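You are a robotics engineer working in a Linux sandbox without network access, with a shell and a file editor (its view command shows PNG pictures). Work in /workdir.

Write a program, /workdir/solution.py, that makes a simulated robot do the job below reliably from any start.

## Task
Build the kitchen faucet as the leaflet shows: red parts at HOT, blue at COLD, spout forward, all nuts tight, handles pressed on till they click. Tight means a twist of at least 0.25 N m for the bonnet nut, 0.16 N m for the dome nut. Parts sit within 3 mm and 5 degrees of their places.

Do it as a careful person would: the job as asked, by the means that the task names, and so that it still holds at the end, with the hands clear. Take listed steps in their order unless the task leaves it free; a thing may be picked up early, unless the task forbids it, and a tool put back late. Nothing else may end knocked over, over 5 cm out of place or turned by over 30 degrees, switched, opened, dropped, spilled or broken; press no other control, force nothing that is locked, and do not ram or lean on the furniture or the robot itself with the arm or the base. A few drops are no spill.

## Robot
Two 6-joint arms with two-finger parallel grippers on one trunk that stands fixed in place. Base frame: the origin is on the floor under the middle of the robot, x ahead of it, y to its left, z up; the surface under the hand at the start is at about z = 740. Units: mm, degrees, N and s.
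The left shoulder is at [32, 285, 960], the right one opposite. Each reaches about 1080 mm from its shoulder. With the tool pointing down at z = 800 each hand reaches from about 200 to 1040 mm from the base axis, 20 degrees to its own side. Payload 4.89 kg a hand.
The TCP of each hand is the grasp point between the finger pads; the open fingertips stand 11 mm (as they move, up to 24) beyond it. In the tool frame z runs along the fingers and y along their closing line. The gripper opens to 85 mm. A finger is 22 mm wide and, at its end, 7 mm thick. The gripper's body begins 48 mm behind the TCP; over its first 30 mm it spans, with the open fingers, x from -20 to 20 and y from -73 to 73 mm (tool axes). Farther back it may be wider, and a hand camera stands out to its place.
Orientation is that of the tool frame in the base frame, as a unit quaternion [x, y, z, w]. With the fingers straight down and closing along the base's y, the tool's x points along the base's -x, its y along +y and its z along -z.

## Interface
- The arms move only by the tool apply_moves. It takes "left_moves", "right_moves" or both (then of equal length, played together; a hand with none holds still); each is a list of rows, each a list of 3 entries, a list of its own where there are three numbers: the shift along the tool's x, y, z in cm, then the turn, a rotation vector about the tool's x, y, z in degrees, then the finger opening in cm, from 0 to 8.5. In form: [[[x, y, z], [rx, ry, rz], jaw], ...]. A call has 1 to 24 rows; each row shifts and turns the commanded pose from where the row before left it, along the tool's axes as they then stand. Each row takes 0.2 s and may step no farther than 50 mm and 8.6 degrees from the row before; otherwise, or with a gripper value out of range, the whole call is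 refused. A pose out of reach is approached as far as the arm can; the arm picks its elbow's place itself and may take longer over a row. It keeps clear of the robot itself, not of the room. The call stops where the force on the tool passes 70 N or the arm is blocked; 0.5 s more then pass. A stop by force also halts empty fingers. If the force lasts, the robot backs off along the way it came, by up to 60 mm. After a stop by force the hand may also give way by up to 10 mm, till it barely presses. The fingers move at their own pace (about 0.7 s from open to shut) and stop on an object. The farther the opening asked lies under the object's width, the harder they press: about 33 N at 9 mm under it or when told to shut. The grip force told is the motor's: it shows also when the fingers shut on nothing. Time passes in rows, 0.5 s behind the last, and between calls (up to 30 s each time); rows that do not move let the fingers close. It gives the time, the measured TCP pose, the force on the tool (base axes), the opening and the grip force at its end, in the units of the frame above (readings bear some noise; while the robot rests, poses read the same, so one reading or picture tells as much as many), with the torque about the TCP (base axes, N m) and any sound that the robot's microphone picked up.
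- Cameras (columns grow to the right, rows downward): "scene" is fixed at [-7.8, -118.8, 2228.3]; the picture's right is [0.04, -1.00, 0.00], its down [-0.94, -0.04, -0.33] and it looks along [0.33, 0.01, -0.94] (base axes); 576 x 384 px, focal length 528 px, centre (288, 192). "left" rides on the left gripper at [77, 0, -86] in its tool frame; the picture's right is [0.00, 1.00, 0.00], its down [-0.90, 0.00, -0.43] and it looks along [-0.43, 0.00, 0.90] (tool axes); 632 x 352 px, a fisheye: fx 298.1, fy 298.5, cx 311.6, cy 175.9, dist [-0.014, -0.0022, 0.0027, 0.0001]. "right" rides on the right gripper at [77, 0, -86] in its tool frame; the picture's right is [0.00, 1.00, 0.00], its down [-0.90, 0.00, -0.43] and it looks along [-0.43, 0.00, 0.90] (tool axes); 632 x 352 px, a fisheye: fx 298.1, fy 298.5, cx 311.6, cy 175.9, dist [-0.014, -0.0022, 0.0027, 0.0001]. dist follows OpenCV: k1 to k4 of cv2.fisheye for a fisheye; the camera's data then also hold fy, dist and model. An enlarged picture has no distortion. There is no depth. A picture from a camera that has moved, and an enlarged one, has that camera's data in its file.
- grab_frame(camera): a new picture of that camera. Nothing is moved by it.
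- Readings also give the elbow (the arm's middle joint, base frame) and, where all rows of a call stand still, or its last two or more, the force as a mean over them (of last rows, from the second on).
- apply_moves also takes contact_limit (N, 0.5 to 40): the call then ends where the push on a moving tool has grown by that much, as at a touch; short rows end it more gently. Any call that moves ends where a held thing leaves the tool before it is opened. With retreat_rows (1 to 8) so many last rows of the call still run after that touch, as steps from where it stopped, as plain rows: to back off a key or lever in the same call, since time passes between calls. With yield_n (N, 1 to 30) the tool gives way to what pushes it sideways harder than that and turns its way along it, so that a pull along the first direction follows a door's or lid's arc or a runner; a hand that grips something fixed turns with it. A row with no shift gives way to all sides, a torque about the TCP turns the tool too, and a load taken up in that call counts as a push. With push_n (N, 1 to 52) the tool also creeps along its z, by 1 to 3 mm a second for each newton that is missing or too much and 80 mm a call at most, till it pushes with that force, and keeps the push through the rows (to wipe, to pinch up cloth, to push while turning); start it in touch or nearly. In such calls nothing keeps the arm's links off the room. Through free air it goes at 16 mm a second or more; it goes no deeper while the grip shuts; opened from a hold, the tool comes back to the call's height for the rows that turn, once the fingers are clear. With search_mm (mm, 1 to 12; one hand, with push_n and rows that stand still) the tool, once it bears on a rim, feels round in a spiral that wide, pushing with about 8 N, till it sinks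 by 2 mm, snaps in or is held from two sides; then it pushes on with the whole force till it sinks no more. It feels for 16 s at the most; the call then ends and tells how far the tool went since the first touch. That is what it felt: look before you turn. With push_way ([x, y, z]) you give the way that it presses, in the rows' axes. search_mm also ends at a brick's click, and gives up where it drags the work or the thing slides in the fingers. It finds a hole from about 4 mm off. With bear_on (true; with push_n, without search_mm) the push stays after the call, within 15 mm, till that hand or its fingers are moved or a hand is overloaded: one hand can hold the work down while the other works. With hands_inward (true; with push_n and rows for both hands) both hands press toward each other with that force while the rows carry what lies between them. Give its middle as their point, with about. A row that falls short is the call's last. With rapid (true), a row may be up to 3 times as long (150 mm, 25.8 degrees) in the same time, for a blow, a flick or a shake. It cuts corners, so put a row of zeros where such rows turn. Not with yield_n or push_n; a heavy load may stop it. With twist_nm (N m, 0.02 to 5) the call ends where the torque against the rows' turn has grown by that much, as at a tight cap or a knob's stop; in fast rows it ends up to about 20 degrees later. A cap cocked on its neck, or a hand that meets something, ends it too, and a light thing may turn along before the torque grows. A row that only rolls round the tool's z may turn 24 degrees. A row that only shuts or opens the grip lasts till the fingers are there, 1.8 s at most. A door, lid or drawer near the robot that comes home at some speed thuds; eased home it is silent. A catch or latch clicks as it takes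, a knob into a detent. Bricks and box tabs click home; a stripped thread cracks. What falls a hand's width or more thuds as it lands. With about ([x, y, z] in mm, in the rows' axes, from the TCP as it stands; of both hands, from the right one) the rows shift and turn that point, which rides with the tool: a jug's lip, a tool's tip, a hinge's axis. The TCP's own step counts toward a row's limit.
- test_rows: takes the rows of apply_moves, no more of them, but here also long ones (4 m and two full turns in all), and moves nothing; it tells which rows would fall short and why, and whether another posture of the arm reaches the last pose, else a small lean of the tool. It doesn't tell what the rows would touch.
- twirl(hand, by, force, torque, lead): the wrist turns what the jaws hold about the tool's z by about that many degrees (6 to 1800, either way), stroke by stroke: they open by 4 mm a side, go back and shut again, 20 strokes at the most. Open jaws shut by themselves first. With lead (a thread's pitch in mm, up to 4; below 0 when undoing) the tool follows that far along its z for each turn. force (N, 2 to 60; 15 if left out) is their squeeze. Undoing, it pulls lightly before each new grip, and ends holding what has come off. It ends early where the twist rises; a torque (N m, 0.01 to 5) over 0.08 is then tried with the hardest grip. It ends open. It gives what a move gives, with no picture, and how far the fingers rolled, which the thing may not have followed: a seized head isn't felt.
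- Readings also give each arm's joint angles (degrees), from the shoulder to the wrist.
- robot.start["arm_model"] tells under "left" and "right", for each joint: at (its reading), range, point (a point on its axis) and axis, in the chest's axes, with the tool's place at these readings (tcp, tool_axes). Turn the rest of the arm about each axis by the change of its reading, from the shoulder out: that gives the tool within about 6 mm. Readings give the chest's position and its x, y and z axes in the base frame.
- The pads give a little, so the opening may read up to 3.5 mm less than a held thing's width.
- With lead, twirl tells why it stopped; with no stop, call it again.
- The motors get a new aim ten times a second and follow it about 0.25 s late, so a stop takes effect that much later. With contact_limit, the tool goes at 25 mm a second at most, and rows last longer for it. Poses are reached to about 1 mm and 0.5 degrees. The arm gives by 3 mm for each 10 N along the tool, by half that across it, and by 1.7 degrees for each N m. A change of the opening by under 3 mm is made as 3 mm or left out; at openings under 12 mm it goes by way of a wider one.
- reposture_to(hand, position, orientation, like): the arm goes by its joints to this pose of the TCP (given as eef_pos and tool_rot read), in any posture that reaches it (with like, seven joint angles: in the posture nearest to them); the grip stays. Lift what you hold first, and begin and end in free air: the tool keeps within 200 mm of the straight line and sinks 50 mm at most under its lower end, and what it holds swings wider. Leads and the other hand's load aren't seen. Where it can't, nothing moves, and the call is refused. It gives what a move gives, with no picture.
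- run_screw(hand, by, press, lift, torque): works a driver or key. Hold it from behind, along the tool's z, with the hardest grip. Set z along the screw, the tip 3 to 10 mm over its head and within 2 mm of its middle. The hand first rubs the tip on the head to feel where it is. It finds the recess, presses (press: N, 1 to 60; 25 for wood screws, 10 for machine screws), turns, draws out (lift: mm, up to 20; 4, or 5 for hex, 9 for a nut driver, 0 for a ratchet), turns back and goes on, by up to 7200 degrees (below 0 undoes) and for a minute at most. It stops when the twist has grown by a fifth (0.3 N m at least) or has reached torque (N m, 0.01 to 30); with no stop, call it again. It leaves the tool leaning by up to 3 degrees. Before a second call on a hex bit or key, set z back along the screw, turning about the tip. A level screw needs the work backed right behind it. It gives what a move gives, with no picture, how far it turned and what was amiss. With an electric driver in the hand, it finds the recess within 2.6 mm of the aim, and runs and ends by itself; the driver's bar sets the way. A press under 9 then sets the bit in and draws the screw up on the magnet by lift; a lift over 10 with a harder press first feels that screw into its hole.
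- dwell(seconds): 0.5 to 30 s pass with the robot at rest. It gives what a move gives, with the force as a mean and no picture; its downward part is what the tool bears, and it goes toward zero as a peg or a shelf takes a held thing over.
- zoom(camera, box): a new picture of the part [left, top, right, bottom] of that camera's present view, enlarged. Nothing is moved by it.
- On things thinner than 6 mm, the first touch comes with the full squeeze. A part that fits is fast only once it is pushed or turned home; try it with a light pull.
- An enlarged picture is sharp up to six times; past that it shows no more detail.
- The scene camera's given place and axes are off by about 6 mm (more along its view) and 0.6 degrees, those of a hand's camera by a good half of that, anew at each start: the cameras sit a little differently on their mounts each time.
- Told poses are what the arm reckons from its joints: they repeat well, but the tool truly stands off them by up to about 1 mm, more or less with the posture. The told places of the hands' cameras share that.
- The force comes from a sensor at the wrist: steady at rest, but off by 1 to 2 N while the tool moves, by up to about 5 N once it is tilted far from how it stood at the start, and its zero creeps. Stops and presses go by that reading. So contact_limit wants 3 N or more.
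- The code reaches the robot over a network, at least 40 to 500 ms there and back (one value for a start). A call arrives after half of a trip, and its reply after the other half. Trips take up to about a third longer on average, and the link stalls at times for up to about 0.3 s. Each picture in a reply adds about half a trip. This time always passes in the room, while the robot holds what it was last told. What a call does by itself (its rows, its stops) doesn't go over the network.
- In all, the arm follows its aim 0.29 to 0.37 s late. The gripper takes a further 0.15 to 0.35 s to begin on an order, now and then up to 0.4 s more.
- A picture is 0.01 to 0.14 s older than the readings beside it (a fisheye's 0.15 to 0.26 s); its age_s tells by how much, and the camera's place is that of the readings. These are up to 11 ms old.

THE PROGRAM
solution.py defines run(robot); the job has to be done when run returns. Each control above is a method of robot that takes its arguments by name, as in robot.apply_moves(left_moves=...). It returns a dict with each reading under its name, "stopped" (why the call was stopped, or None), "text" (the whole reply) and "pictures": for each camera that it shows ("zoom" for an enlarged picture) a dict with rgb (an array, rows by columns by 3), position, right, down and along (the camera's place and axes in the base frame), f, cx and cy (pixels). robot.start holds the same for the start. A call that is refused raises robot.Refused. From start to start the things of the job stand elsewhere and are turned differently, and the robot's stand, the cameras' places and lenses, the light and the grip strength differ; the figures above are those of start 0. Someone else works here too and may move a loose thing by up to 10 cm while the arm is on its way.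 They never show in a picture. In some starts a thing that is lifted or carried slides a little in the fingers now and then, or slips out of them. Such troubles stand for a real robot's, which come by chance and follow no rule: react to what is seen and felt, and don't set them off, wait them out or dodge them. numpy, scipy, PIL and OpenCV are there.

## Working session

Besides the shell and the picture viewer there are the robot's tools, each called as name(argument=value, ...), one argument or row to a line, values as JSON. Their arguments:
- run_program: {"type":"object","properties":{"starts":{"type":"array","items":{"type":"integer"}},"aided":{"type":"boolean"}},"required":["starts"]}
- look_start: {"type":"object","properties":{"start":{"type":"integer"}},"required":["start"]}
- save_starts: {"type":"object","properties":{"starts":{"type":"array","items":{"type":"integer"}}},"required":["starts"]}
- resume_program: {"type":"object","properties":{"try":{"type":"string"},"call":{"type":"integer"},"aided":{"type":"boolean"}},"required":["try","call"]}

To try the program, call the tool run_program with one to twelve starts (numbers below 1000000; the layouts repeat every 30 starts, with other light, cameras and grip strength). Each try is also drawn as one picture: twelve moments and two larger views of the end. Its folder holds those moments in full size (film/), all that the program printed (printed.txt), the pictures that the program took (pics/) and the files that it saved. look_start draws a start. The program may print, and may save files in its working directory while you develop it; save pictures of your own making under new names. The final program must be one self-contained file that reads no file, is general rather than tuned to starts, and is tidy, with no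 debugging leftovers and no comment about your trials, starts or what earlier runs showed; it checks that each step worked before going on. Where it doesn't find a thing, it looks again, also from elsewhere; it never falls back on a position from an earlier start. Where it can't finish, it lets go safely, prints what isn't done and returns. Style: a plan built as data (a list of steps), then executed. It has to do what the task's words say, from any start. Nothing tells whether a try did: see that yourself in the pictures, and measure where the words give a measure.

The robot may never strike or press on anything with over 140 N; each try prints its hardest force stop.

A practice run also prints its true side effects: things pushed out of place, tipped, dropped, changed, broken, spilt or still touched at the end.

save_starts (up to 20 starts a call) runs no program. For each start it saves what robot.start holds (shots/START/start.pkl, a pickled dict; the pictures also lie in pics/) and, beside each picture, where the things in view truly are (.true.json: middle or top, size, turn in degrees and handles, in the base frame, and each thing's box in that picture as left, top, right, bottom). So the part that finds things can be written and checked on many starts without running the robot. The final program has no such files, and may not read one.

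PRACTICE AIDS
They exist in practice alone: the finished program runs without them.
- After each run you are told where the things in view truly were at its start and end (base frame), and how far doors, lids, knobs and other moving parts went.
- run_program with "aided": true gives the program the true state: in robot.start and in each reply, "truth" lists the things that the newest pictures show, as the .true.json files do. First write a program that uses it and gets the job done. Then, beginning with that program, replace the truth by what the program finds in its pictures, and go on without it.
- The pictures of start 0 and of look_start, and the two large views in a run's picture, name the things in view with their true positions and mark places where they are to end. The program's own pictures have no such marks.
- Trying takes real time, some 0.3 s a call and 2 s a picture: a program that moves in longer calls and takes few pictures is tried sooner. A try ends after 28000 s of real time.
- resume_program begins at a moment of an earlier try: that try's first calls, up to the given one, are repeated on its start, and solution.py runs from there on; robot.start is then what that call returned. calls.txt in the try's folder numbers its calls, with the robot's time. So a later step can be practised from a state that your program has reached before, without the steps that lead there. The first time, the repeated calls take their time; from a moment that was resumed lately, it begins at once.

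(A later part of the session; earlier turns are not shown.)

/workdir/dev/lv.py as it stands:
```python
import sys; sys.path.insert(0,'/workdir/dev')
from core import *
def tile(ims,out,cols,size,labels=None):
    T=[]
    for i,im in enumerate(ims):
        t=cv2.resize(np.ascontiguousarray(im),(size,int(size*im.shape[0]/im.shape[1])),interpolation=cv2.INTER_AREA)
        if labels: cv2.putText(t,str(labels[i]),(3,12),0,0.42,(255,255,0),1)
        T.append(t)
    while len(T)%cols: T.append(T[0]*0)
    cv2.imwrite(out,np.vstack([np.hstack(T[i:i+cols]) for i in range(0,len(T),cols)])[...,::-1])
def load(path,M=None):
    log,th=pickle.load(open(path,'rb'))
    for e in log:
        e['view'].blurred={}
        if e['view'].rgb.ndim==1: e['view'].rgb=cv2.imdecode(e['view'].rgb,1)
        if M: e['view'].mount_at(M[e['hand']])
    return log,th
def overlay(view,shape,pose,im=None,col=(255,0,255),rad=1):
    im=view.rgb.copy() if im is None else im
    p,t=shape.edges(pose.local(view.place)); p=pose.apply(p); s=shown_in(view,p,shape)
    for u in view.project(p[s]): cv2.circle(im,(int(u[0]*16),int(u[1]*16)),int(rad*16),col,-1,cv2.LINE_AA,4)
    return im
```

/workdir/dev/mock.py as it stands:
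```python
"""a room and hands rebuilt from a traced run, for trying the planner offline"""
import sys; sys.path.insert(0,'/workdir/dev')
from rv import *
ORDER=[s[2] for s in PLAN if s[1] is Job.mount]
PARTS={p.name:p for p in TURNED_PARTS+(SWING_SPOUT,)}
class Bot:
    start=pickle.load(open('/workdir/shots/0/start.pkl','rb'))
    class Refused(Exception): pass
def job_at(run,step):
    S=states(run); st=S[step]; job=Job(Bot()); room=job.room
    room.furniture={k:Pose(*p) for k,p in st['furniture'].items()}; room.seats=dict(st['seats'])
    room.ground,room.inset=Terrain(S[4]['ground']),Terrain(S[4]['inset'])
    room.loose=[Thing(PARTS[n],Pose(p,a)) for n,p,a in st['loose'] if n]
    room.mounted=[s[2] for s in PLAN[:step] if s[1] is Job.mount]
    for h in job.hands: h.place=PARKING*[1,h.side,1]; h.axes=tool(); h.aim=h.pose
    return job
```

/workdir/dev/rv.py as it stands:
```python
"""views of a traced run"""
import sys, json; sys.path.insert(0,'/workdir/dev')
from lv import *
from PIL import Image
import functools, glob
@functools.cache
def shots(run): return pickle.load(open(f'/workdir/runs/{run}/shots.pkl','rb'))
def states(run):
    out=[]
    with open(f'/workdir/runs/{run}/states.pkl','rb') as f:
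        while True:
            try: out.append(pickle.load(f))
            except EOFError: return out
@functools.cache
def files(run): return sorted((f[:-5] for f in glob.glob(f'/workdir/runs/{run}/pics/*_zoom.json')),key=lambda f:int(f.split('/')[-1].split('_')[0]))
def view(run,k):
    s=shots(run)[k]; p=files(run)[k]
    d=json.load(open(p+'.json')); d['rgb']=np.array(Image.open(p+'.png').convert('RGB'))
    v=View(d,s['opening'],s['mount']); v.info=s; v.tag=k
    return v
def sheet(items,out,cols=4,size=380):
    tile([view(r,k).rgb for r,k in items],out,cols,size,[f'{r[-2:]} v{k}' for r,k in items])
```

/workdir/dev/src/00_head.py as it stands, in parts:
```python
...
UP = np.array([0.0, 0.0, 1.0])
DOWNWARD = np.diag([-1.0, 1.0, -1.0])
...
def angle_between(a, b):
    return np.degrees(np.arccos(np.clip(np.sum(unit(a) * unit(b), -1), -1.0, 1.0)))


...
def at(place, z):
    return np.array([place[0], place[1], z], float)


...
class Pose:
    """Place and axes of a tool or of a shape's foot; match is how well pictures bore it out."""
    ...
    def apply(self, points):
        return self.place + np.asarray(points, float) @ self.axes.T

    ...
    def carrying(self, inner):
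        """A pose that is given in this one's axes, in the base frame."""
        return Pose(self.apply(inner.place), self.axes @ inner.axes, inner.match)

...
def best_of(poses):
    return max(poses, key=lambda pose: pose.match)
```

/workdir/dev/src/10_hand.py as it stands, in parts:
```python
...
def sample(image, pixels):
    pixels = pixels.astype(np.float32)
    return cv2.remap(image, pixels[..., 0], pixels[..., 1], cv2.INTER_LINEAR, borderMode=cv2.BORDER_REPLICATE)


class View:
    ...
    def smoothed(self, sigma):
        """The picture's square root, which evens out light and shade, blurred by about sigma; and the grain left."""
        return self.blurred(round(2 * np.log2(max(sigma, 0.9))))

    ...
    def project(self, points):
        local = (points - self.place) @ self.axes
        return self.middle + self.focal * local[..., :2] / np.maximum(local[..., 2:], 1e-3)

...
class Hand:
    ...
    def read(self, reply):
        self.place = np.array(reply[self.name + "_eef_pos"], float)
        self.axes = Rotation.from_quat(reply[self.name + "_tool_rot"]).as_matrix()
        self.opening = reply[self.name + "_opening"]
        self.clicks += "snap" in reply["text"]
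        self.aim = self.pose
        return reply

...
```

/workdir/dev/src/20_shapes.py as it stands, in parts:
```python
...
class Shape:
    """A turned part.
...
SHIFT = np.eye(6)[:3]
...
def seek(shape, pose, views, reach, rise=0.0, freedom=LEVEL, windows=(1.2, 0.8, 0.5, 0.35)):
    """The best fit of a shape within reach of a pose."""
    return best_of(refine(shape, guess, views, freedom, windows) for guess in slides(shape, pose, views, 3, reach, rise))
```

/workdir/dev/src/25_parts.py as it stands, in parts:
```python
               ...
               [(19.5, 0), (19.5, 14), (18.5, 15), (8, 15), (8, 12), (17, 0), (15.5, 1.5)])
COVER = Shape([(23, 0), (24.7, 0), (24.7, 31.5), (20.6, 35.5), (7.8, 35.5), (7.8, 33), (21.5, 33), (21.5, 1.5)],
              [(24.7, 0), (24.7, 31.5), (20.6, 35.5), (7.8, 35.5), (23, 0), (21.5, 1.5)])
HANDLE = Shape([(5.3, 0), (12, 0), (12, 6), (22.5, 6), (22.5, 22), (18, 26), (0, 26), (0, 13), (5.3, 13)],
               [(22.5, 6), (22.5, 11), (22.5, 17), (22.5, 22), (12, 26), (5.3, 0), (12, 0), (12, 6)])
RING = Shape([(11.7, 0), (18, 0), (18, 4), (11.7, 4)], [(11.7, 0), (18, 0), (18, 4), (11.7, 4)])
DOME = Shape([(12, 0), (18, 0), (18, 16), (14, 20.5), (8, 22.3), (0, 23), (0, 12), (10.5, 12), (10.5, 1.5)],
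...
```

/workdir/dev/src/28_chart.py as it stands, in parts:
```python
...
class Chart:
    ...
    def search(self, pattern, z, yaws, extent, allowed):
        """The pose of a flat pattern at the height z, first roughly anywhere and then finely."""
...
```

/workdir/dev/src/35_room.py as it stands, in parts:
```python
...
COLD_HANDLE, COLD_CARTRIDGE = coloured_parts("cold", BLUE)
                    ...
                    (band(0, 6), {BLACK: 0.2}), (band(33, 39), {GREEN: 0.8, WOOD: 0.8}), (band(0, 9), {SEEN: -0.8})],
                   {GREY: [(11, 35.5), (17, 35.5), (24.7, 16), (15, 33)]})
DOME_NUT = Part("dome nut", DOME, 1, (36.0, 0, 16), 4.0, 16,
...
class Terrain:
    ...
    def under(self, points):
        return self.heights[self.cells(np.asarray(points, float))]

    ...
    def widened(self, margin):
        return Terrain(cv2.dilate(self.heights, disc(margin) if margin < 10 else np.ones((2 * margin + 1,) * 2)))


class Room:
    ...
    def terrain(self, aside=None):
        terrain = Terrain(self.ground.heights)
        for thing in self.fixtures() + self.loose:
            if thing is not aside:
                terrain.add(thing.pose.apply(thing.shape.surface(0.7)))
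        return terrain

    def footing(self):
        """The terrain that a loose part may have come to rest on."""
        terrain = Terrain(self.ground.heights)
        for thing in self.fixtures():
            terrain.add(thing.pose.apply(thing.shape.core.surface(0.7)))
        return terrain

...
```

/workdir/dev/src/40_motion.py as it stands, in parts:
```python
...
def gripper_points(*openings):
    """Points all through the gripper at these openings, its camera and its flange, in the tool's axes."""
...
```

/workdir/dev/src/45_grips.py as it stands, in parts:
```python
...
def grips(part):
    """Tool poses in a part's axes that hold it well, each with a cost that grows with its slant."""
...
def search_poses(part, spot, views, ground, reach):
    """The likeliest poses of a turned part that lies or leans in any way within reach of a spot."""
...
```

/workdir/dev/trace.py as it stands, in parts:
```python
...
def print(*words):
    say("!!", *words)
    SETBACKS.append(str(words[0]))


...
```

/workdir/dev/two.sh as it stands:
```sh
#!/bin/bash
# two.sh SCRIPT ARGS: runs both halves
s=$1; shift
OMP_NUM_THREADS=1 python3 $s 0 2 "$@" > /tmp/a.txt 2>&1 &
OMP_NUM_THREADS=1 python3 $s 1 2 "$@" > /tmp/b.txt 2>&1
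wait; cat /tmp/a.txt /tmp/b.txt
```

```bash
cd /workdir; for s in 127 128; do echo "##### $s"; n=$(grep -n "LET FALL" runs/028_start$s/log.txt | tail -1 | cut -d: -f1); tail -n +$n runs/028_start$s/log.txt | sed 's/^\[[0-9]*s /[/; s/  */ /g' | cut -c1-175 | head -34; done
```

```text
##### 127
[c308] LET FALL cold cartridge row 12 [455.9 72.1 833.2]
[c309] !! mount the cold cartridge at COLD: the cold cartridge slipped out of the left hand
[c353] chart body[498. 98.]1.11 board[326. 88.]0.87 rest[ 502. -218.]0.88 leaflet[640. -8.]1.09 | swing_spout[ 481. -346.]0.74 hot_handle[326. -96.]1.20 cold_handle[318. 412.]
[c359] sits? [503. 0.3 797. ] tilt 0.0 m 0.00 raw 0.46 v101,102 
[c359] sits? [503.5 0.5 797.5] tilt 1.9 m 0.00 raw 0.52 v101,102 
[c365] fit [503.1 0.3 797.6] tilt 0.0 m 0.00 v103,104 
[c365] inspect [503.1 0.3 797.6] tilt 0.0 m 0.00 true [399.0, 168.0, 750.0] tilt 109 
[c365] sits False true [399.0, 168.0, 750.0] tilt 109 
[c372] fit [386.9 169.8 735.2] tilt 0.0 m 0.00 v105,106 
[c372] inspect [376.4 171.7 757. ] tilt 108.8 m 0.95 true [399.0, 168.0, 750.0] tilt 109 
[c372] NO OPTION of 1040 
[c372] !! mount the cold cartridge at COLD: no hand gets to the cold cartridge
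[c414] chart body[496. 98.]1.13 board[326. 88.]0.87 rest[ 502. -218.]0.83 leaflet[640. -8.]1.03 | swing_spout[ 481. -341.]0.77 hot_handle[326. -96.]1.20 cold_handle[320. 412.]
[c420] sits? [503.2 0.3 796.6] tilt 0.0 m 0.00 raw 0.40 v119,120 
[c420] sits? [501.4 0.8 796.4] tilt 1.7 m 0.00 raw 0.42 v119,120 
[c426] fit [504. -0.3 793.8] tilt 0.0 m 0.00 v121,122 
[c426] inspect [504. -0.3 793.8] tilt 0.0 m 0.00 true [399.0, 168.0, 750.0] tilt 109 
[c426] sits False true [399.0, 168.0, 750.0] tilt 109 
[c433] fit [387. 170. 734.4] tilt 0.0 m 0.00 v123,124 
[c433] inspect [376.3 171.9 756.8] tilt 108.8 m 0.94 true [399.0, 168.0, 750.0] tilt 109 
[c433] NO OPTION of 1024 
[c433] !! mount the cold cartridge at COLD: no hand gets to the cold cartridge
[c439] !! Not done: mount the cold cartridge at COLD; mount the bonnet nut at HOT; tighten the bonnet nut at HOT; mount the bonnet nut at COLD; tighten the bonnet nut at COLD;
##### 128
[c606] LET FALL valve cover row 11 [716.3 63.6 859.4]
[c607] !! mount the valve cover at COLD: the valve cover slipped out of the left hand
[c651] chart body[704. 14.]1.11 board[462. -54.]0.85 rest[ 718. -382.]0.80 leaflet[864. 26.]1.11 | swing_spout[ 856. -416.]0.67 hot_handle[ 452. -242.]1.08 cold_handle[564. 32
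[c657] sits? [707. -86.8 786.2] tilt 0.0 m 0.00 raw 0.25 v187,188 
[c657] sits? [707.8 -85.1 787.1] tilt 2.6 m 0.00 raw 0.27 v187,188 
[c663] fit [708.2 -84.3 782.7] tilt 3.4 m 0.27 v189,190 
[c663] inspect [699.4 -95.2 865.4] tilt 119.0 m 0.31 true [698.0, 115.0, 808.0] tilt 0 
[c663] sits False true [698.0, 115.0, 808.0] tilt 0 
[c670] fit [737.3 296.1 743.5] tilt 0.0 m 0.73 v191,192 
[c670] inspect [737.3 296.1 738. ] tilt 0.0 m 0.65 true [726.0, 303.0, 758.0] tilt 0 
[c673] last [737.1 296.1 738. ] tilt 0.0 m 0.52 moved 0.2 v193 
[c674] straddle left [737.3 296.1 738.1] tilt 0.0 m 0.61 tool [737.2 295.5 774.6] yaw -60 tilt 0 jaw 63 v193 
[c676] grasp open 49.6 held [ 0.7 -0.8 36.6] m 0.61 slant 0 able ['left', 'right'] 
[c681] fixture [712.6 -85.6 800. ] tilt 0.0 m 0.83 moved 1.6 v195 
[c681] seat [712.6 -85.6 800. ] yaw -86 v195 
[c683] watch [712.9 -86.4 853.2] tilt 0.3 m 0.66 held [ 0.2 -0.8 31.3] v196 
[c686] watch [712.7 -86.2 823.4] tilt 0.3 m 0.61 held [ 0.1 -0.9 31.3] v197 
[c688] watch [712.6 -86.2 823.4] tilt 0.3 m 0.58 held [ 0.1 -0.8 31.3] v198 
[c688] lower STUCK [712.6 -86.2 823.4] 
[c691] watch [712.9 -85.9 826.3] tilt 0.3 m 0.61 held [ 0.4 -0.8 31.3] v199 
[c694] watch [713. -85.7 823.2] tilt 0.2 m 0.66 held [ 0.6 -0.8 31.3] v200 
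[c696] watch [712.7 -85.3 823.2] tilt 0.2 m 0.62 held [ 0.6 -0.8 31.3] v201 
[c696] lower STUCK [712.7 -85.3 823.2] 
[c699] watch [712.5 -85.4 826.1] tilt 0.3 m 0.59 held [ 0.4 -0.7 31.3] v202 
[c702] watch [712.7 -85.9 823.2] tilt 0.3 m 0.65 held [ 0.2 -0.8 31.3] v203 
[c704] watch [712.7 -86. 823.2] tilt 0.2 m 0.61 held [ 0.1 -0.8 31.3] v204 
[c704] lower STUCK [712.7 -86. 823.2] 
[c707] watch [712.5 -85.8 825.9] tilt 0.3 m 0.62 held [-0. -0.8 31.3] v205 
[c710] watch [712.9 -85.6 823.3] tilt 0.2 m 0.67 held [ 0.4 -0.7 31.3] v206 
[c712] watch [712.7 -85.3 823.3] tilt 0.2 m 0.64 held [ 0.5 -0.7 31.3] v207 
[c712] lower STUCK [712.7 -85.3 823.3] 
[c715] watch [712. -84.5 826. ] tilt 0.3 m 0.62 held [ 0.5 -0.9 31.3] v208 
[c718] watch [712.8 -85.9 822.9] tilt 0.3 m 0.61 held [-0.2 -0.7 31.3] v209 
[c720] watch [712.8 -85.9 822.9] tilt 0.3 m 0.64 held [-0.2 -0.7 31.3] v210 
```

```bash
cd /workdir; for s in 123 125; do echo "##### $s"; n=$(grep -n "LET FALL" runs/028_start$s/log.txt | tail -1 | cut -d: -f1); tail -n +$n runs/028_start$s/log.txt | sed 's/^\[[0-9]*s /[/; s/  */ /g' | cut -c1-175 | head -48; done
```

```text
##### 123
[c1360] LET FALL swing spout row 60 [ 514.5 -127.3 872.8]
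[c1361] !! mount the swing spout at POST: the swing spout slipped out of the right hand
[c1406] chart body[514. -50.]1.13 board[356. 24.]0.89 rest[ 596. -428.]0.90 leaflet[ 698. -108.]1.14 | swing_spout[ 439. -216.]0.74 slip_ring[354. 58.]1.00 dome_nut[436. 360.]
[c1412] sits? [512.6 -49.7 789. ] tilt 0.0 m 0.35 raw 0.35 v397,398 
[c1412] sits? [512.7 -49.7 788.9] tilt 0.2 m 0.36 raw 0.36 v397,398 
[c1418] fit [524.3 -43.1 769.5] tilt 22.9 m 0.25 v399,400 (cpu 10)
[c1418] inspect [524.3 -43.1 769.5] tilt 22.9 m 0.25 true [369.0, -169.0, 774.0] tilt 95 (cpu 10)
[c1418] sits False true [369.0, -169.0, 774.0] tilt 95 (cpu 10)
[c1424] fit [ 436.6 -217.8 798.4] tilt 93.1 m 1.00 v401,402 (cpu 10)
[c1424] inspect [ 436.6 -217.8 798.4] tilt 93.1 m 1.00 true [369.0, -169.0, 774.0] tilt 95 (cpu 10)
[c1428] last [ 427.1 -209.8 798.4] tilt 93.1 m 0.16 moved 12.5 v403 
[c1428] !! mount the swing spout at POST: the swing spout is no longer where it was seen
[c1472] chart body[514. -50.]1.11 board[356. 24.]0.88 rest[ 598. -428.]0.90 leaflet[ 698. -108.]1.17 | swing_spout[ 440. -217.]0.78 slip_ring[354. 60.]0.99 dome_nut[438. 358.]
[c1478] sits? [512.4 -49.7 790.1] tilt 0.0 m 0.33 raw 0.33 v416,417 
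[c1478] sits? [512.6 -49.7 789.9] tilt 0.6 m 0.35 raw 0.35 v416,417 
[c1484] fit [516.3 -33.9 761.5] tilt 28.4 m 0.08 v418,419 (cpu 10)
[c1484] inspect [516.3 -33.9 761.5] tilt 28.4 m 0.08 true [369.0, -169.0, 774.0] tilt 95 (cpu 10)
[c1484] sits False true [369.0, -169.0, 774.0] tilt 95 (cpu 11)
[c1490] fit [ 436.3 -217.9 798.7] tilt 94.6 m 0.98 v420,421 (cpu 10)
[c1490] inspect [ 436.3 -217.9 798.7] tilt 94.6 m 0.98 true [369.0, -169.0, 774.0] tilt 95 (cpu 11)
[c1494] last [ 437.4 -217.6 798.7] tilt 94.6 m 1.11 moved 1.2 v422 
[c1495] straddle right [ 437. -218.1 798.3] tilt 95.5 m 0.93 tool [ 377.6 -165.1 788.4] yaw 140 tilt 46 jaw 32 v422 
[c1497] grasp open 18.0 held [75.5 -3.9 31.2] m 0.84 slant 51 able ['left', 'right'] (cpu 11)
[c1503] set down [ 327.9 -202.4 744.9] tilt 14.4 m 0.84 tool tilt 40 yaw -80 
[c1509] fit [ 326.4 -202.6 743.3] tilt 11.4 m 1.15 v424,425 (cpu 10)
[c1509] inspect [ 326.4 -202.6 743.3] tilt 11.4 m 1.15 true [362.0, -280.0, 766.0] tilt 12 (cpu 11)
[c1512] last [ 326.3 -203.1 743.3] tilt 11.4 m 1.23 moved 0.5 v426 
[c1513] straddle right [ 326.4 -202.7 743.3] tilt 11.4 m 1.15 tool [ 354.8 -263.1 770.5] yaw -66 tilt 12 jaw 32 v426 
[c1515] grasp open 18.0 held [59.7 0.4 40. ] m 1.00 slant 0 able ['left', 'right'] (cpu 11)
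[c1517] stop: apply_moves stopped in row 5 (right hand): the held thing left the tool; the commanded pose is now the measured one
[c1517] !! mount the swing spout at POST: the swing spout slipped out of the right hand
[c1524] !! Not done: mount the swing spout at POST; mount the slip ring at POST; mount the dome nut at POST; tighten the dome nut at POST; aim the spout forward; try that the 
##### 125
[c899] LET FALL swing spout row 67 [466.8 -69.1 872.5]
[c900] !! mount the swing spout at POST: the swing spout slipped out of the right hand
[c945] chart body[460. -12.]1.14 board[242. -56.]0.86 rest[ 554. -422.]0.93 leaflet[ 632. -134.]1.10 | swing_spout[431. -73.]0.77 slip_ring[244. -92.]0.91 dome_nut[392. 348.]0
[c951] sits? [460.8 -11.2 790.6] tilt 0.0 m 0.28 raw 0.28 v263,264 
[c951] sits? [460.8 -11.3 791.5] tilt 1.1 m 0.29 raw 0.29 v263,264 
[c957] fit [463.5 -3.1 766. ] tilt 47.2 m 0.19 v265,266 (cpu 9)
[c957] inspect [463.5 -3.1 766. ] tilt 47.2 m 0.19 true [374.0, -9.0, 778.0] tilt 178 (cpu 9)
[c957] sits False true [374.0, -9.0, 778.0] tilt 178 (cpu 10)
[c963] fit [429.3 -62. 819.7] tilt 175.1 m 1.07 v267,268 (cpu 9)
[c963] inspect [429.3 -62. 819.7] tilt 175.1 m 1.07 true [374.0, -9.0, 778.0] tilt 178 (cpu 10)
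[c966] last [430. -61.9 819.7] tilt 175.1 m 0.98 moved 0.7 v269 
[c967] straddle right [429.3 -62. 820. ] tilt 175.3 m 1.03 tool [398.5 -46.8 813.5] yaw -42 tilt 42 jaw 32 v269 
[c969] grasp open 17.8 held [-37.3 8.6 5.9] m 0.61 slant 140 able ['left', 'right'] (cpu 10)
[c969] NO OPTION of 360 
[c969] !! mount the swing spout at POST: no hand gets to a free spot for the swing spout
[c972] NO OPTION of 360 
[c973] NO OPTION of 360 
[c1015] chart body[460. -12.]1.12 board[244. -56.]0.83 rest[ 554. -422.]0.91 leaflet[ 632. -134.]1.13 | swing_spout[ 487. -111.]0.77 slip_ring[244. -90.]0.92 dome_nut[392. 348
[c1021] sits? [460.9 -11.2 790.7] tilt 0.0 m 0.27 raw 0.27 v283,284 
[c1021] sits? [460.9 -11.4 791.1] tilt 1.3 m 0.30 raw 0.30 v283,284 
[c1027] fit [453.3 -12.7 761.4] tilt 15.8 m 0.36 v285,286 (cpu 10)
[c1027] inspect [453.3 -12.7 761.4] tilt 15.8 m 0.36 true [374.0, -9.0, 778.0] tilt 178 (cpu 10)
[c1027] sits False true [374.0, -9.0, 778.0] tilt 178 (cpu 11)
[c1033] fit [ 502.2 -125.4 710.2] tilt 102.3 m 0.53 v287,288 (cpu 11)
[c1033] inspect [ 502.2 -125.4 710.2] tilt 102.3 m 0.53 true [374.0, -9.0, 778.0] tilt 178 (cpu 11)
[c1071] chart body[460. -12.]1.15 board[242. -56.]0.87 rest[ 554. -422.]0.94 leaflet[ 632. -134.]1.12 | swing_spout[ 464. -130.]0.78 slip_ring[244. -92.]0.93 dome_nut[392. 348
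[c1077] fit [ 459. -119. 773.3] tilt 24.5 m 0.50 v301,302 (cpu 9)
[c1077] inspect [ 459. -119. 773.3] tilt 24.5 m 0.50 true [374.0, -9.0, 778.0] tilt 178 (cpu 9)
[c1083] fit [431.1 -63.2 790.7] tilt 4.7 m 0.94 v303,304 (cpu 10)
[c1083] inspect [431.1 -63.2 790.7] tilt 4.7 m 0.94 true [374.0, -9.0, 778.0] tilt 178 (cpu 10)
[c1086] last [430.4 -63.1 790.7] tilt 4.7 m 0.98 moved 0.6 v305 
[c1087] straddle right [430.1 -63.3 790.4] tilt 3.0 m 0.92 tool [503.3 -64.4 843.4] yaw -1 tilt 10 jaw 32 v305 
[c1089] !! mount the swing spout at POST: the fingers do not hold the swing spout
[c1095] !! Not done: mount the swing spout at POST; mount the slip ring at POST; mount the dome nut at POST; tighten the dome nut at POST; aim the spout forward; try that the 
```

```bash
cd /workdir; python3 - <<'EOF'
import sys; sys.path.insert(0,'/workdir/dev')
from rv import *
sheet([('028_start128',191),('028_start128',192),('028_start128',193),('028_start128',197),('028_start127',105),('028_start127',106),('028_start123',401),('028_start123',403)],'/tmp/o.png',4,360)
EOF
grep -E "c353\]|c414\]" runs/028_start127/log.txt | cut -d'|' -f2; tail -32 runs/028_start128/log.txt | sed 's/^\[[0-9]*s /[/; s/  */ /g' | grep -v -E "watch|sits\?" | cut -c1-200
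```

```text
 swing_spout[ 481. -346.]0.74 hot_handle[326. -96.]1.20 cold_handle[318. 412.]1.20 bonnet_nut[400. 328.]0.98 bonnet_nut[ 400. -110.]0.96 cold_cartridge[384. 168.]1.08 slip_ring[324. 122.]1.00 slip_ring[358.  56.]0.87 valve_cover[ 536. -128.]1.05 valve_cover[638. 310.]0.99 dome_nut[388. 524.]0.98 
 swing_spout[ 481. -341.]0.77 hot_handle[326. -96.]1.20 cold_handle[320. 412.]1.18 bonnet_nut[400. 328.]0.96 bonnet_nut[ 400. -110.]0.94 cold_cartridge[382. 166.]1.07 slip_ring[324. 122.]1.00 slip_ring[358.  56.]0.97 valve_cover[ 538. -128.]1.09 valve_cover[638. 312.]1.03 dome_nut[386. 524.]0.99 
[c744] lower STUCK [711.9 -86.7 823. ] 
[c752] lower STUCK [713.4 -86.2 822.9] 
[c760] lower STUCK [711.7 -84.9 823. ] 
[c761] !! mount the valve cover at COLD: the valve cover does not go onto its seat
[c767] set down [ 592.5 -245.2 740. ] tilt 0.0 m 0.00 tool tilt 0 yaw -100 
[c810] chart body[704. 14.]1.10 board[462. -54.]0.83 rest[ 720. -382.]0.78 leaflet[864. 26.]1.12 | swing_spout[ 854. -414.]0.68 hot_handle[ 452. -240.]1.11 cold_handle[564. 322.]1.16 slip_ring[468. -8
[c822] fit [710. -84.2 785.5] tilt 0.0 m 0.00 v240,241 
[c822] inspect [705.4 -74.7 830.1] tilt 37.3 m 0.19 true [698.0, 115.0, 808.0] tilt 0 
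[c822] sits False true [594.0, -245.0, 758.0] tilt 180 (cpu 8)
[c828] fit [ 593. -245. 744.] tilt 0.0 m 0.75 v242,243 
[c828] inspect [ 593.1 -245. 773.7] tilt 179.8 m 0.65 true [594.0, -245.0, 758.0] tilt 180 
[c831] last [ 593.3 -244.8 773.7] tilt 179.8 m 0.59 moved 0.3 v244 
[c833] straddle right [ 593.1 -245. 773.7] tilt 179.8 m 0.63 tool [ 600.8 -258. 771.3] yaw -58 tilt 50 jaw 63 v244 
[c835] grasp open 49.6 held [11.5 -0.3 9.8] m 0.57 slant 130 able ['left', 'right'] 
[c840] set down [ 583.6 -252. 764.6] tilt 90.0 m 0.57 tool tilt 40 yaw -20 
[c846] fit [ 580.5 -254.6 765.1] tilt 89.4 m 0.65 v246,247 
[c846] inspect [ 580.5 -254.6 765.1] tilt 89.4 m 0.65 true [598.0, -262.0, 765.0] tilt 90 
[c849] last [ 580.9 -254.7 765.1] tilt 89.4 m 0.83 moved 0.4 v248 
[c851] straddle right [ 580.6 -254.7 764.7] tilt 89.4 m 0.75 tool [ 609.4 -265.6 778.4] yaw -22 tilt 50 jaw 63 v248 
[c853] grasp open 49.3 held [ 9.4 -0.3 32.2] m 0.80 slant 40 able ['left', 'right'] 
[c855] stop: apply_moves stopped in row 5 (right hand): the held thing left the tool; the commanded pose is now the measured one
[c855] !! mount the valve cover at COLD: the valve cover slipped out of the right hand
[c862] !! Not done: mount the valve cover at COLD; mount the hot handle at HOT; press the hot handle at HOT; mount the cold handle at COLD; press the cold handle at COLD; mount the slip ring at POST; 
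```

View /tmp/o.png

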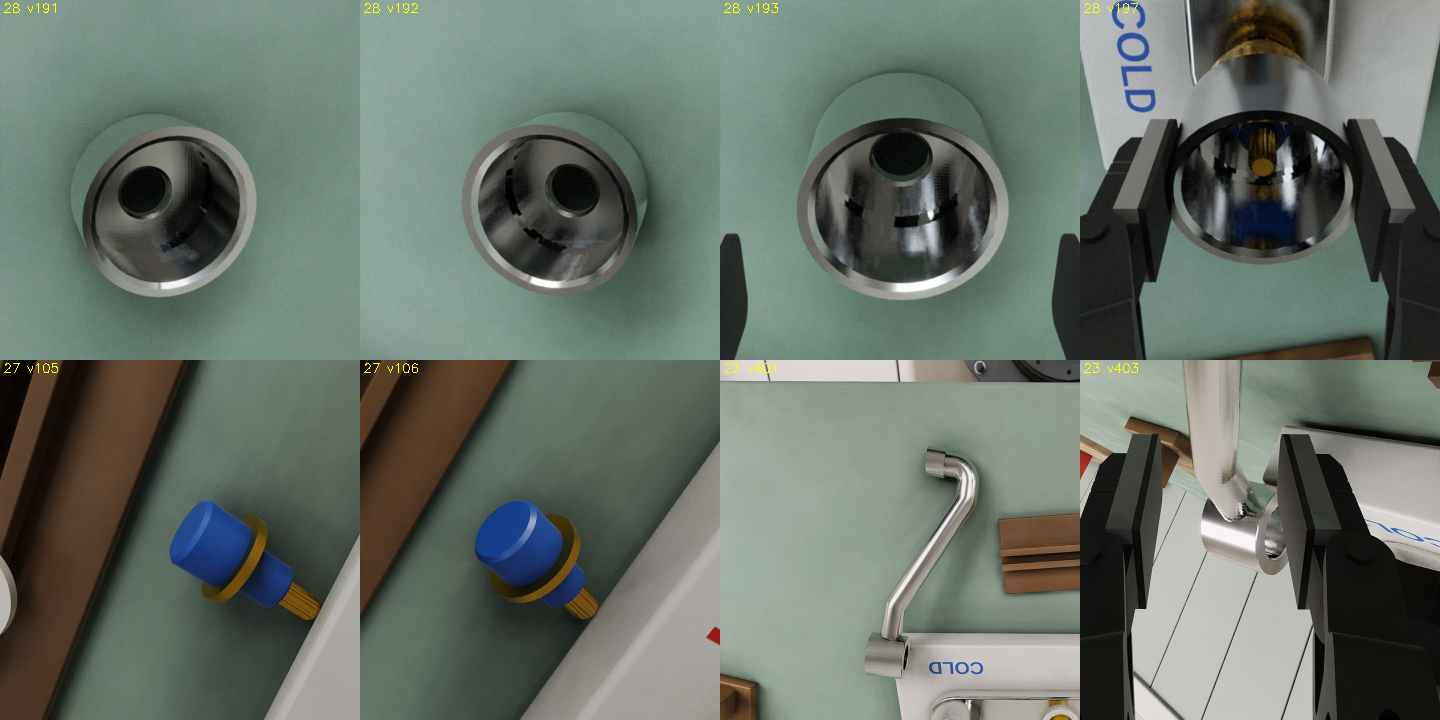

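```bash
cd /workdir; cat > dev/t_cov.py <<'EOF'
"""t_cov.py PART PARTS [variant]: upright against inverted covers"""
import sys,re; sys.path.insert(0,'/workdir/dev')
from mock import *
cases=[('028_start128',191,[737,296,740],180),('028_start128',242,[593,-245,740],180)]
for d in sorted(glob.glob('/workdir/runs/02[4-9]_*/pics')):
    run=d.split('/')[-2]; cover=False; prev=''
    for l in open(f'/workdir/runs/{run}/log.txt').read().split('\n'):
        if '] == ' in l: cover='valve cover' in l
        m=re.search(r'inspect \[([^\]]*)\] tilt ([\d.]+) m ([\d.]+)',l)
        if cover and m and float(m[3])>0.55 and (v:=re.search(r' v(\d+),',prev)) and not run.endswith('128'):
            cases.append((run,int(v[1]),[float(a) for a in m[1].split()],round(float(m[2]))))
        prev=l
cases=[c for k,c in enumerate(cases) if c[3]>5 or k%3==0]
O=COVER.outline.tolist(); base=[(24.7, 0), (24.7, 31.5), (20.6, 35.5), (7.8, 35.5), (23, 0), (21.5, 1.5)]
VAR=[Shape(O,base),Shape(O,base+[(7.8,35.5)]*2+[(7.8,33)]*3)]
for run,k,p,tilt in cases[int(sys.argv[1])::int(sys.argv[2])]:
    if 20<tilt<160: continue
    V=[view(run,k+i) for i in (0,1)]; out=[]
    for S in VAR:
        up=seek(S,Pose(at(p,740)),V,6,3,SHIFT); dn=seek(S,Pose(at(p,775.5),DOWNWARD),V,6,3,SHIFT)
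        out.append(f'{up.match:.2f}/{dn.match:.2f}')
    print(run[-3:],f'{k:3} t{tilt:<3}',*out,flush=True)
EOF
dev/two.sh dev/t_cov.py | paste - - - - | expand -t 36
cat > dev/t_g.py <<'EOF'
import sys; sys.path.insert(0,'/workdir/dev')
from t_ch import *
run='028_start127'; j=job_at(run,7); R=j.room
V=[view(run,k) for k in (105,106)]
part=COLD_CARTRIDGE
pose=best_of(search_poses(part,np.array([398,168,750.]),V,R.footing(),12)); print(pose.place,pose.tilt,pose.match,pose.axis)
R.loose=[t for t in R.loose if t.part is not part]
T=R.terrain(); L=T.widened(1)
print('body edge',[x for x in range(400,440) if T.under(np.array([x,168,0.]))>770][:1], 'tip',pose.apply(UP*45))
res=[]
for cost,grip in grips(part):
    if pose.axes[2]@grip.axis<-0.63:
        g=pose.carrying(grip)
        for spare in (14,7):
            pts=g.apply(gripper_points(14.+spare,14.))
            res.append((float(np.max(L.under(pts)-pts[:,2])),round(cost,1),spare,round(angle_between(g.axis,-UP)),round(angle_between(grip.axis,-UP)),pts[np.argmax(L.under(pts)-pts[:,2])]))
res.sort(key=lambda r:r[0]); print(len(res)); [print(r) for r in res[:6]]
EOF
python3 dev/t_g.py
```

```text
128 191 t180 0.73/0.61 0.67/0.60    t60 122 t0   0.82/0.50 0.80/0.37    t63 103 t0   0.82/0.46 0.80/0.34    t64 164 t180 0.75/0.65 0.66/0.68
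t65 102 t0   0.81/0.52 0.81/0.41    t67  98 t0   0.81/0.49 0.77/0.37    t70 113 t0   0.82/0.49 0.81/0.36    t94 109 t0   0.85/0.53 0.81/0.40
126 103 t0   0.84/0.54 0.82/0.40    t76 125 t0   0.84/0.55 0.83/0.42    t79 103 t0   0.82/0.51 0.80/0.38    108  95 t0   0.83/0.51 0.79/0.38
t90 133 t0   0.86/0.53 0.84/0.42    t90 172 t180 0.75/0.67 0.63/0.70    t93 133 t0   0.85/0.54 0.82/0.41    120 209 t180 0.64/0.64 0.63/0.66
123 212 t0   0.86/0.55 0.83/0.41    124 126 t0   0.83/0.53 0.81/0.40    124 165 t180 0.74/0.64 0.66/0.66    125 152 t0   0.88/0.56 0.85/0.42
128 242 t180 0.76/0.64 0.68/0.65    t62 119 t0   0.82/0.49 0.79/0.37    t64 144 t0   0.83/0.51 0.82/0.38    t66 123 t0   0.82/0.50 0.81/0.37
t68 103 t0   0.85/0.54 0.80/0.40    t71 147 t0   0.87/0.54 0.85/0.40    t96 115 t0   0.84/0.54 0.83/0.40    t75  94 t0   0.84/0.53 0.80/0.40
t78 108 t0   0.83/0.51 0.81/0.39    107 119 t0   0.87/0.54 0.85/0.41    129 114 t0   0.84/0.49 0.81/0.37    t90 153 t180 0.74/0.66 0.68/0.68
120 173 t0   0.66/0.44 0.72/0.33    120 228 t180 0.71/0.61 0.57/0.63    121 160 t0   0.76/0.48 0.76/0.36    123 261 t180 0.70/0.63 0.62/0.66
124 146 t180 0.68/0.61 0.61/0.64                                                                            
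[376.4 171.7 757. ] 108.83946723247904 0.9490134479717813 [ 0.9 -0.2 -0.3]
body edge [418] tip [418.2 163.8 742.5]
520
(25.136472347771473, np.float64(15.5), 14, 51, 110, array([419.2, 164.2, 750.9]))
(25.136472347771473, np.float64(15.5), 7, 51, 110, array([419.2, 164.2, 750.9]))
(25.136472347771473, np.float64(15.5), 14, 51, 110, array([419.2, 164.2, 750.9]))
(25.136472347771473, np.float64(15.5), 7, 51, 110, array([419.2, 164.2, 750.9]))
(25.54526403325815, np.float64(15.5), 14, 37, 110, array([419.5, 166.2, 750.5]))
(25.54526403325815, np.float64(15.5), 7, 37, 110, array([419.5, 166.2, 750.5]))
```

```bash
cd /workdir; cat > dev/t_cov2.py <<'EOF'
import sys; sys.path.insert(0,'/workdir/dev')
from mock import *
ims=[]
for run,k,p in (('028_start128',191,[737,296,740]),('028_start124',165,None)):
    if p is None:
        l=[l for l in open(f'/workdir/runs/{run}/log.txt') if f'v{k},' in l][0]; p=[float(a) for a in l.split('[')[2].split(']')[0].split()]
    V=[view(run,k+i) for i in (0,1)]
    dn=seek(COVER,Pose(at(p,775.5),DOWNWARD),V,6,3,SHIFT); print(dn.place,dn.match)
    v=V[0]; c=tuple(map(float,v.project(dn.apply(COVER.middle))))
    for im in (v.rgb,overlay(v,COVER,dn,rad=0.8)):
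        ims.append(cv2.resize(cv2.getRectSubPix(im,(380,380),c),(740,740),interpolation=cv2.INTER_CUBIC))
tile(ims,'/tmp/o.png',2,640)
EOF
python3 dev/t_cov2.py
```

```text
[737.46 295.84 772.97] 0.6067170477850086
[ 406.19 -298.41  773.01] 0.6335050228200825
```

View /tmp/o.png

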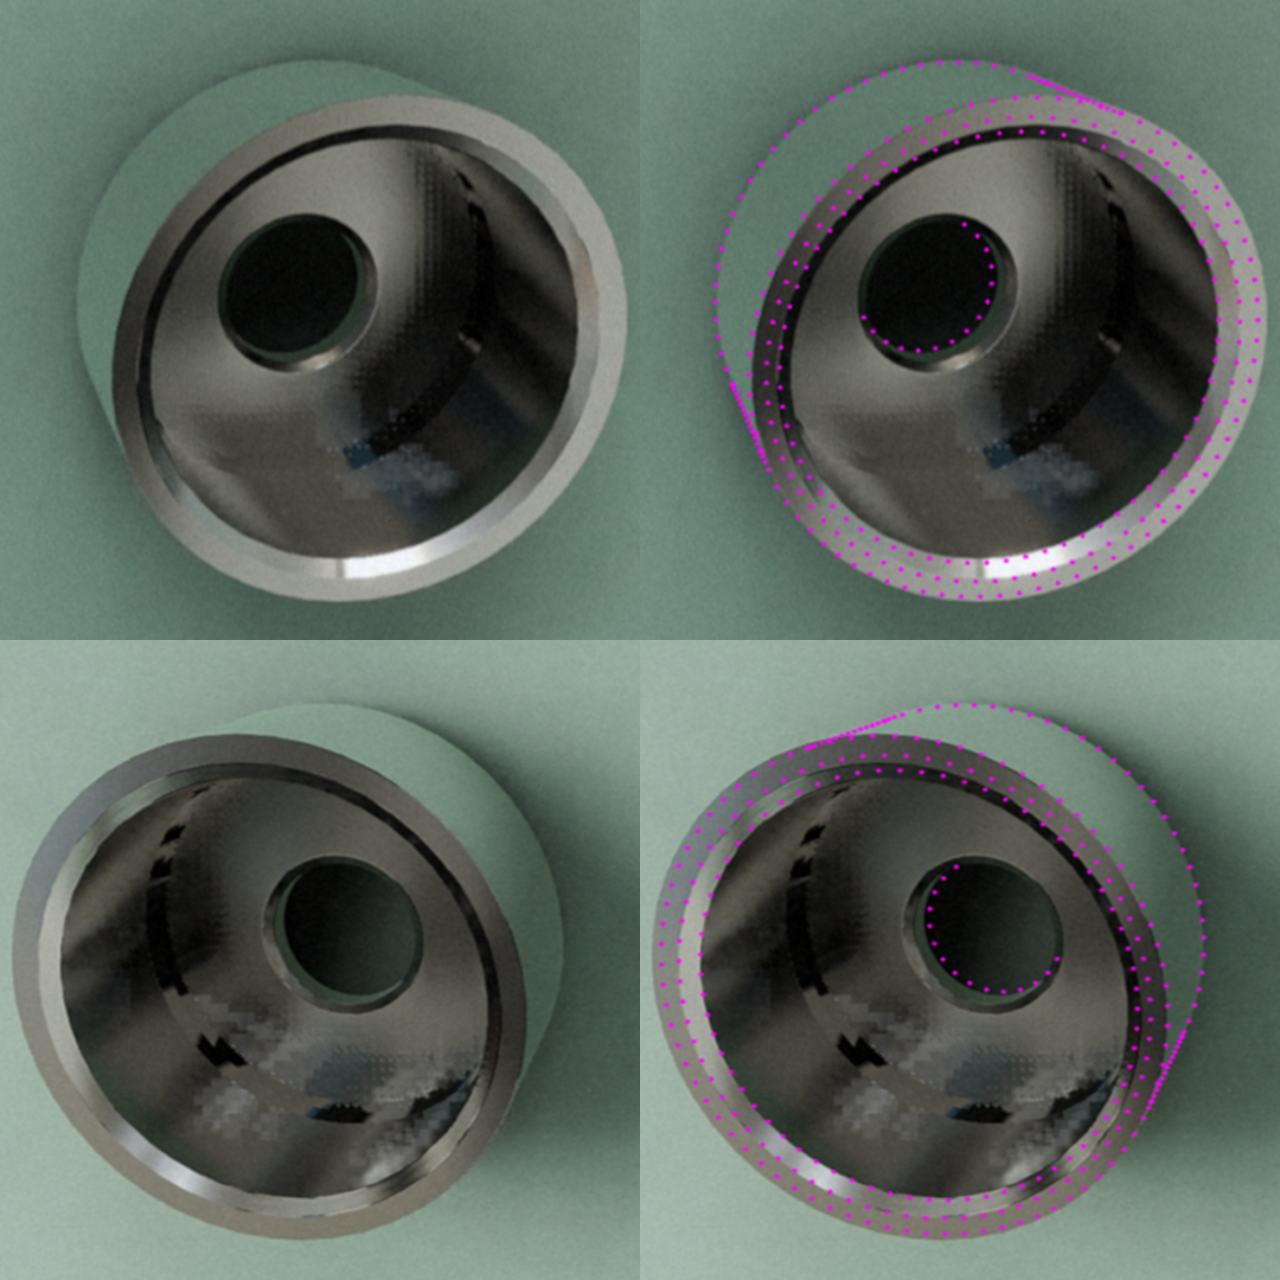

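```bash
cd /workdir; cat > dev/t_circ.py <<'EOF'
"""edge strength of circles (r, z) on inverted parts"""
import sys,re; sys.path.insert(0,'/workdir/dev')
from mock import *
import collections
cases=collections.defaultdict(list)
for d in sorted(glob.glob('/workdir/runs/02[4-9]_*/pics')):
    run=d.split('/')[-2]; name=None; prev=''
    for l in open(f'/workdir/runs/{run}/log.txt').read().split('\n'):
        if '] == ' in l: name=next((n for n in PARTS if n in l),None)
        m=re.search(r'inspect \[([^\]]*)\] tilt ([\d.]+) m ([\d.]+)',l)
        if name and m and float(m[3])>0.55 and float(m[2])>176 and (v:=re.search(r' v(\d+),',prev)):
            p=[float(a) for a in m[1].split()]
            if abs(p[2]-740-PARTS[name].shape.height)<4: cases[name.split()[-1] if 'handle' in name or 'cart' in name else name].append((name,run,int(v[1]),p,float(m[3])))
        prev=l
ims=[]
for key,L in cases.items():
    S=PARTS[L[0][0]].shape; print(key,[(c[3][2],c[4]) for c in L])
    rs=np.arange(2,28,0.1); zs=np.arange(-4,S.height+3,0.2); acc=np.zeros((len(zs),len(rs)))
    for name,run,k,p,m in L:
        V=[view(run,k+i) for i in (0,1)]; pose=Pose(at(p,740+S.height),DOWNWARD)
        a=np.linspace(0,2*np.pi,72,endpoint=False)
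        for v in V:
            im,_=v.smoothed(1.0)
            for i,z in enumerate(zs):
                P=pose.apply(np.stack(np.broadcast_arrays(rs[:,None]*np.cos(a),rs[:,None]*np.sin(a),z),-1))
                g=np.linalg.norm(np.gradient(sample(im,v.project(P)),axis=0),axis=-1)
                acc[i]+=(g/(g+0.25)).mean(1)
    acc/=2*len(L)
    pk=(acc==ndimage.maximum_filter(acc,(15,9)))
    print('  ',[(round(rs[j],1),round(zs[i],1),round(acc[i,j],2)) for i,j in sorted(zip(*np.nonzero(pk)),key=lambda q:-acc[q])[:8]])
    print('   model',S.circles)
EOF
python3 dev/t_circ.py | sed 's/np.float64//g; s/((/(/g; s/), (\([0-9-]\)/, \1/g' | cut -c1-330
```

```text
valve cover [(773.5, 0.64, 773.6, 0.66, 773.6, 0.65, 774.8, 0.62, 774.6, 0.61, 773.4, 0.62, 772.9, 0.6, 773.1, 0.63, 772.8, 0.62, 773.7, 0.65)]
   [(20.8, 2.0, 0.7), 9.0, 30.8, 0.62), 7.8, 35.4, 0.59), 22.3, 0.6, 0.58), 24.8, 0.4, 0.57), 21.5, 3.8, 0.54), 8.0, 31.8, 0.54), 21.5, -1.4, 0.44))]
   model [(24.7, 0, 24.7, 31.5, 20.6, 35.5, 7.8, 35.5, 23, 0, 21.5, 1.5)]
handle [(765.3, 0.9, 765.8, 0.94, 765.8, 0.94, 765.9, 0.95)]
   [(22.6, 6.4, 0.72), 12.0, 0.2, 0.72), 4.6, 1.8, 0.61), 6.1, 0.4, 0.57), 3.7, 4.4, 0.46), 22.4, 23.2, 0.4), 22.8, 16.8, 0.39), 21.7, 22.0, 0.37))]
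   model [(22.5, 6, 22.5, 11, 22.5, 17, 22.5, 22, 12, 26, 5.3, 0, 12, 0, 12, 6)]
bonnet nut [(754.4, 0.71)]
   [(7.8, 14.4, 0.71), 19.7, 1.0, 0.64), 15.3, 2.6, 0.59), 16.1, 0.0, 0.47), 19.5, 12.8, 0.42), 19.7, 9.0, 0.39), 17.9, 8.8, 0.37), 13.9, 8.2, 0.36))]
   model [(19.5, 0, 19.5, 14, 18.5, 15, 8, 15, 8, 12, 17, 0, 15.5, 1.5)]
```

```bash
cd /workdir; cat > /tmp/e4.py <<'EOF'
import sys; sys.path.insert(0,'dev'); from edit import sub
sub('25_parts.py',
('''COVER = Shape([(23, 0), (24.7, 0), (24.7, 31.5), (20.6, 35.5), (7.8, 35.5), (7.8, 33), (21.5, 33), (21.5, 1.5)],
              [(24.7, 0), (24.7, 31.5), (20.6, 35.5), (7.8, 35.5), (23, 0), (21.5, 1.5)])
HANDLE = Shape([(5.3, 0), (12, 0), (12, 6), (22.5, 6), (22.5, 22), (18, 26), (0, 26), (0, 13), (5.3, 13)],
               [(22.5, 6), (22.5, 11), (22.5, 17), (22.5, 22), (12, 26), (5.3, 0), (12, 0), (12, 6)])''',
'''COVER = Shape(
    [(22.3, 0), (24.7, 0), (24.7, 31.5), (20.6, 35.5), (7.8, 35.5), (7.8, 31.6), (9, 30.4), (20.8, 30.4), (20.8, 1.5)],
    [(22.3, 0), (24.7, 0), (24.7, 31.5), (20.6, 35.5), (7.8, 35.5), (9, 30.4), (20.8, 1.5)])
HANDLE = Shape([(6.1, 0), (12, 0), (12, 6), (22.5, 6), (22.5, 22), (18, 26), (0, 26), (0, 13), (4.6, 13), (4.6, 1.5)],
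               [(22.5, 6), (22.5, 11), (22.5, 17), (22.5, 22), (12, 26), (6.1, 0), (4.6, 1.5), (12, 0), (12, 6)])'''))
sub('35_room.py',("(24.7, 16), (15, 33)]","(24.7, 16), (15, 30.4)]"))
EOF
python3 /tmp/e4.py; sed -i 's/^O=COVER.outline.*/O=COVER.outline.tolist(); base=COVER.circles/; s/^VAR=.*/VAR=[Shape(O,base),Shape(O,base+[(7.8,35.5),(9,30.4)])]/' dev/t_cov.py; dev/two.sh dev/t_cov.py | sort -k3,3 -s | paste - - - - | expand -t 36
```

```text
t60 122 t0   0.84/0.50 0.86/0.44    t63 103 t0   0.83/0.46 0.84/0.41    t65 102 t0   0.83/0.51 0.84/0.46    t67  98 t0   0.82/0.48 0.83/0.43
t70 113 t0   0.82/0.47 0.84/0.42    t94 109 t0   0.86/0.51 0.87/0.45    126 103 t0   0.86/0.51 0.87/0.45    t76 125 t0   0.85/0.54 0.86/0.48
t79 103 t0   0.83/0.51 0.84/0.44    108  95 t0   0.84/0.49 0.85/0.43    t90 133 t0   0.87/0.52 0.87/0.47    t93 133 t0   0.86/0.53 0.87/0.48
123 212 t0   0.87/0.53 0.88/0.47    124 126 t0   0.84/0.51 0.86/0.45    125 152 t0   0.88/0.53 0.89/0.47    t62 119 t0   0.83/0.48 0.84/0.42
t64 144 t0   0.83/0.50 0.84/0.44    t66 123 t0   0.84/0.48 0.85/0.42    t68 103 t0   0.85/0.52 0.85/0.46    t71 147 t0   0.87/0.53 0.88/0.47
t96 115 t0   0.85/0.52 0.86/0.46    t75  94 t0   0.85/0.52 0.86/0.46    t78 108 t0   0.85/0.51 0.86/0.46    107 119 t0   0.88/0.54 0.89/0.47
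129 114 t0   0.84/0.48 0.86/0.43    120 173 t0   0.65/0.41 0.71/0.36    121 160 t0   0.76/0.44 0.79/0.39    128 191 t180 0.78/0.98 0.76/0.98
t64 164 t180 0.78/0.99 0.74/0.99    t90 172 t180 0.76/1.00 0.73/1.00    120 209 t180 0.75/0.99 0.72/0.99    124 165 t180 0.75/0.99 0.72/0.99
128 242 t180 0.76/0.99 0.74/0.99    t90 153 t180 0.79/1.00 0.76/0.99    120 228 t180 0.73/0.99 0.70/0.99    123 261 t180 0.76/0.98 0.72/0.98
124 146 t180 0.73/0.95 0.70/0.95                                                                            
```

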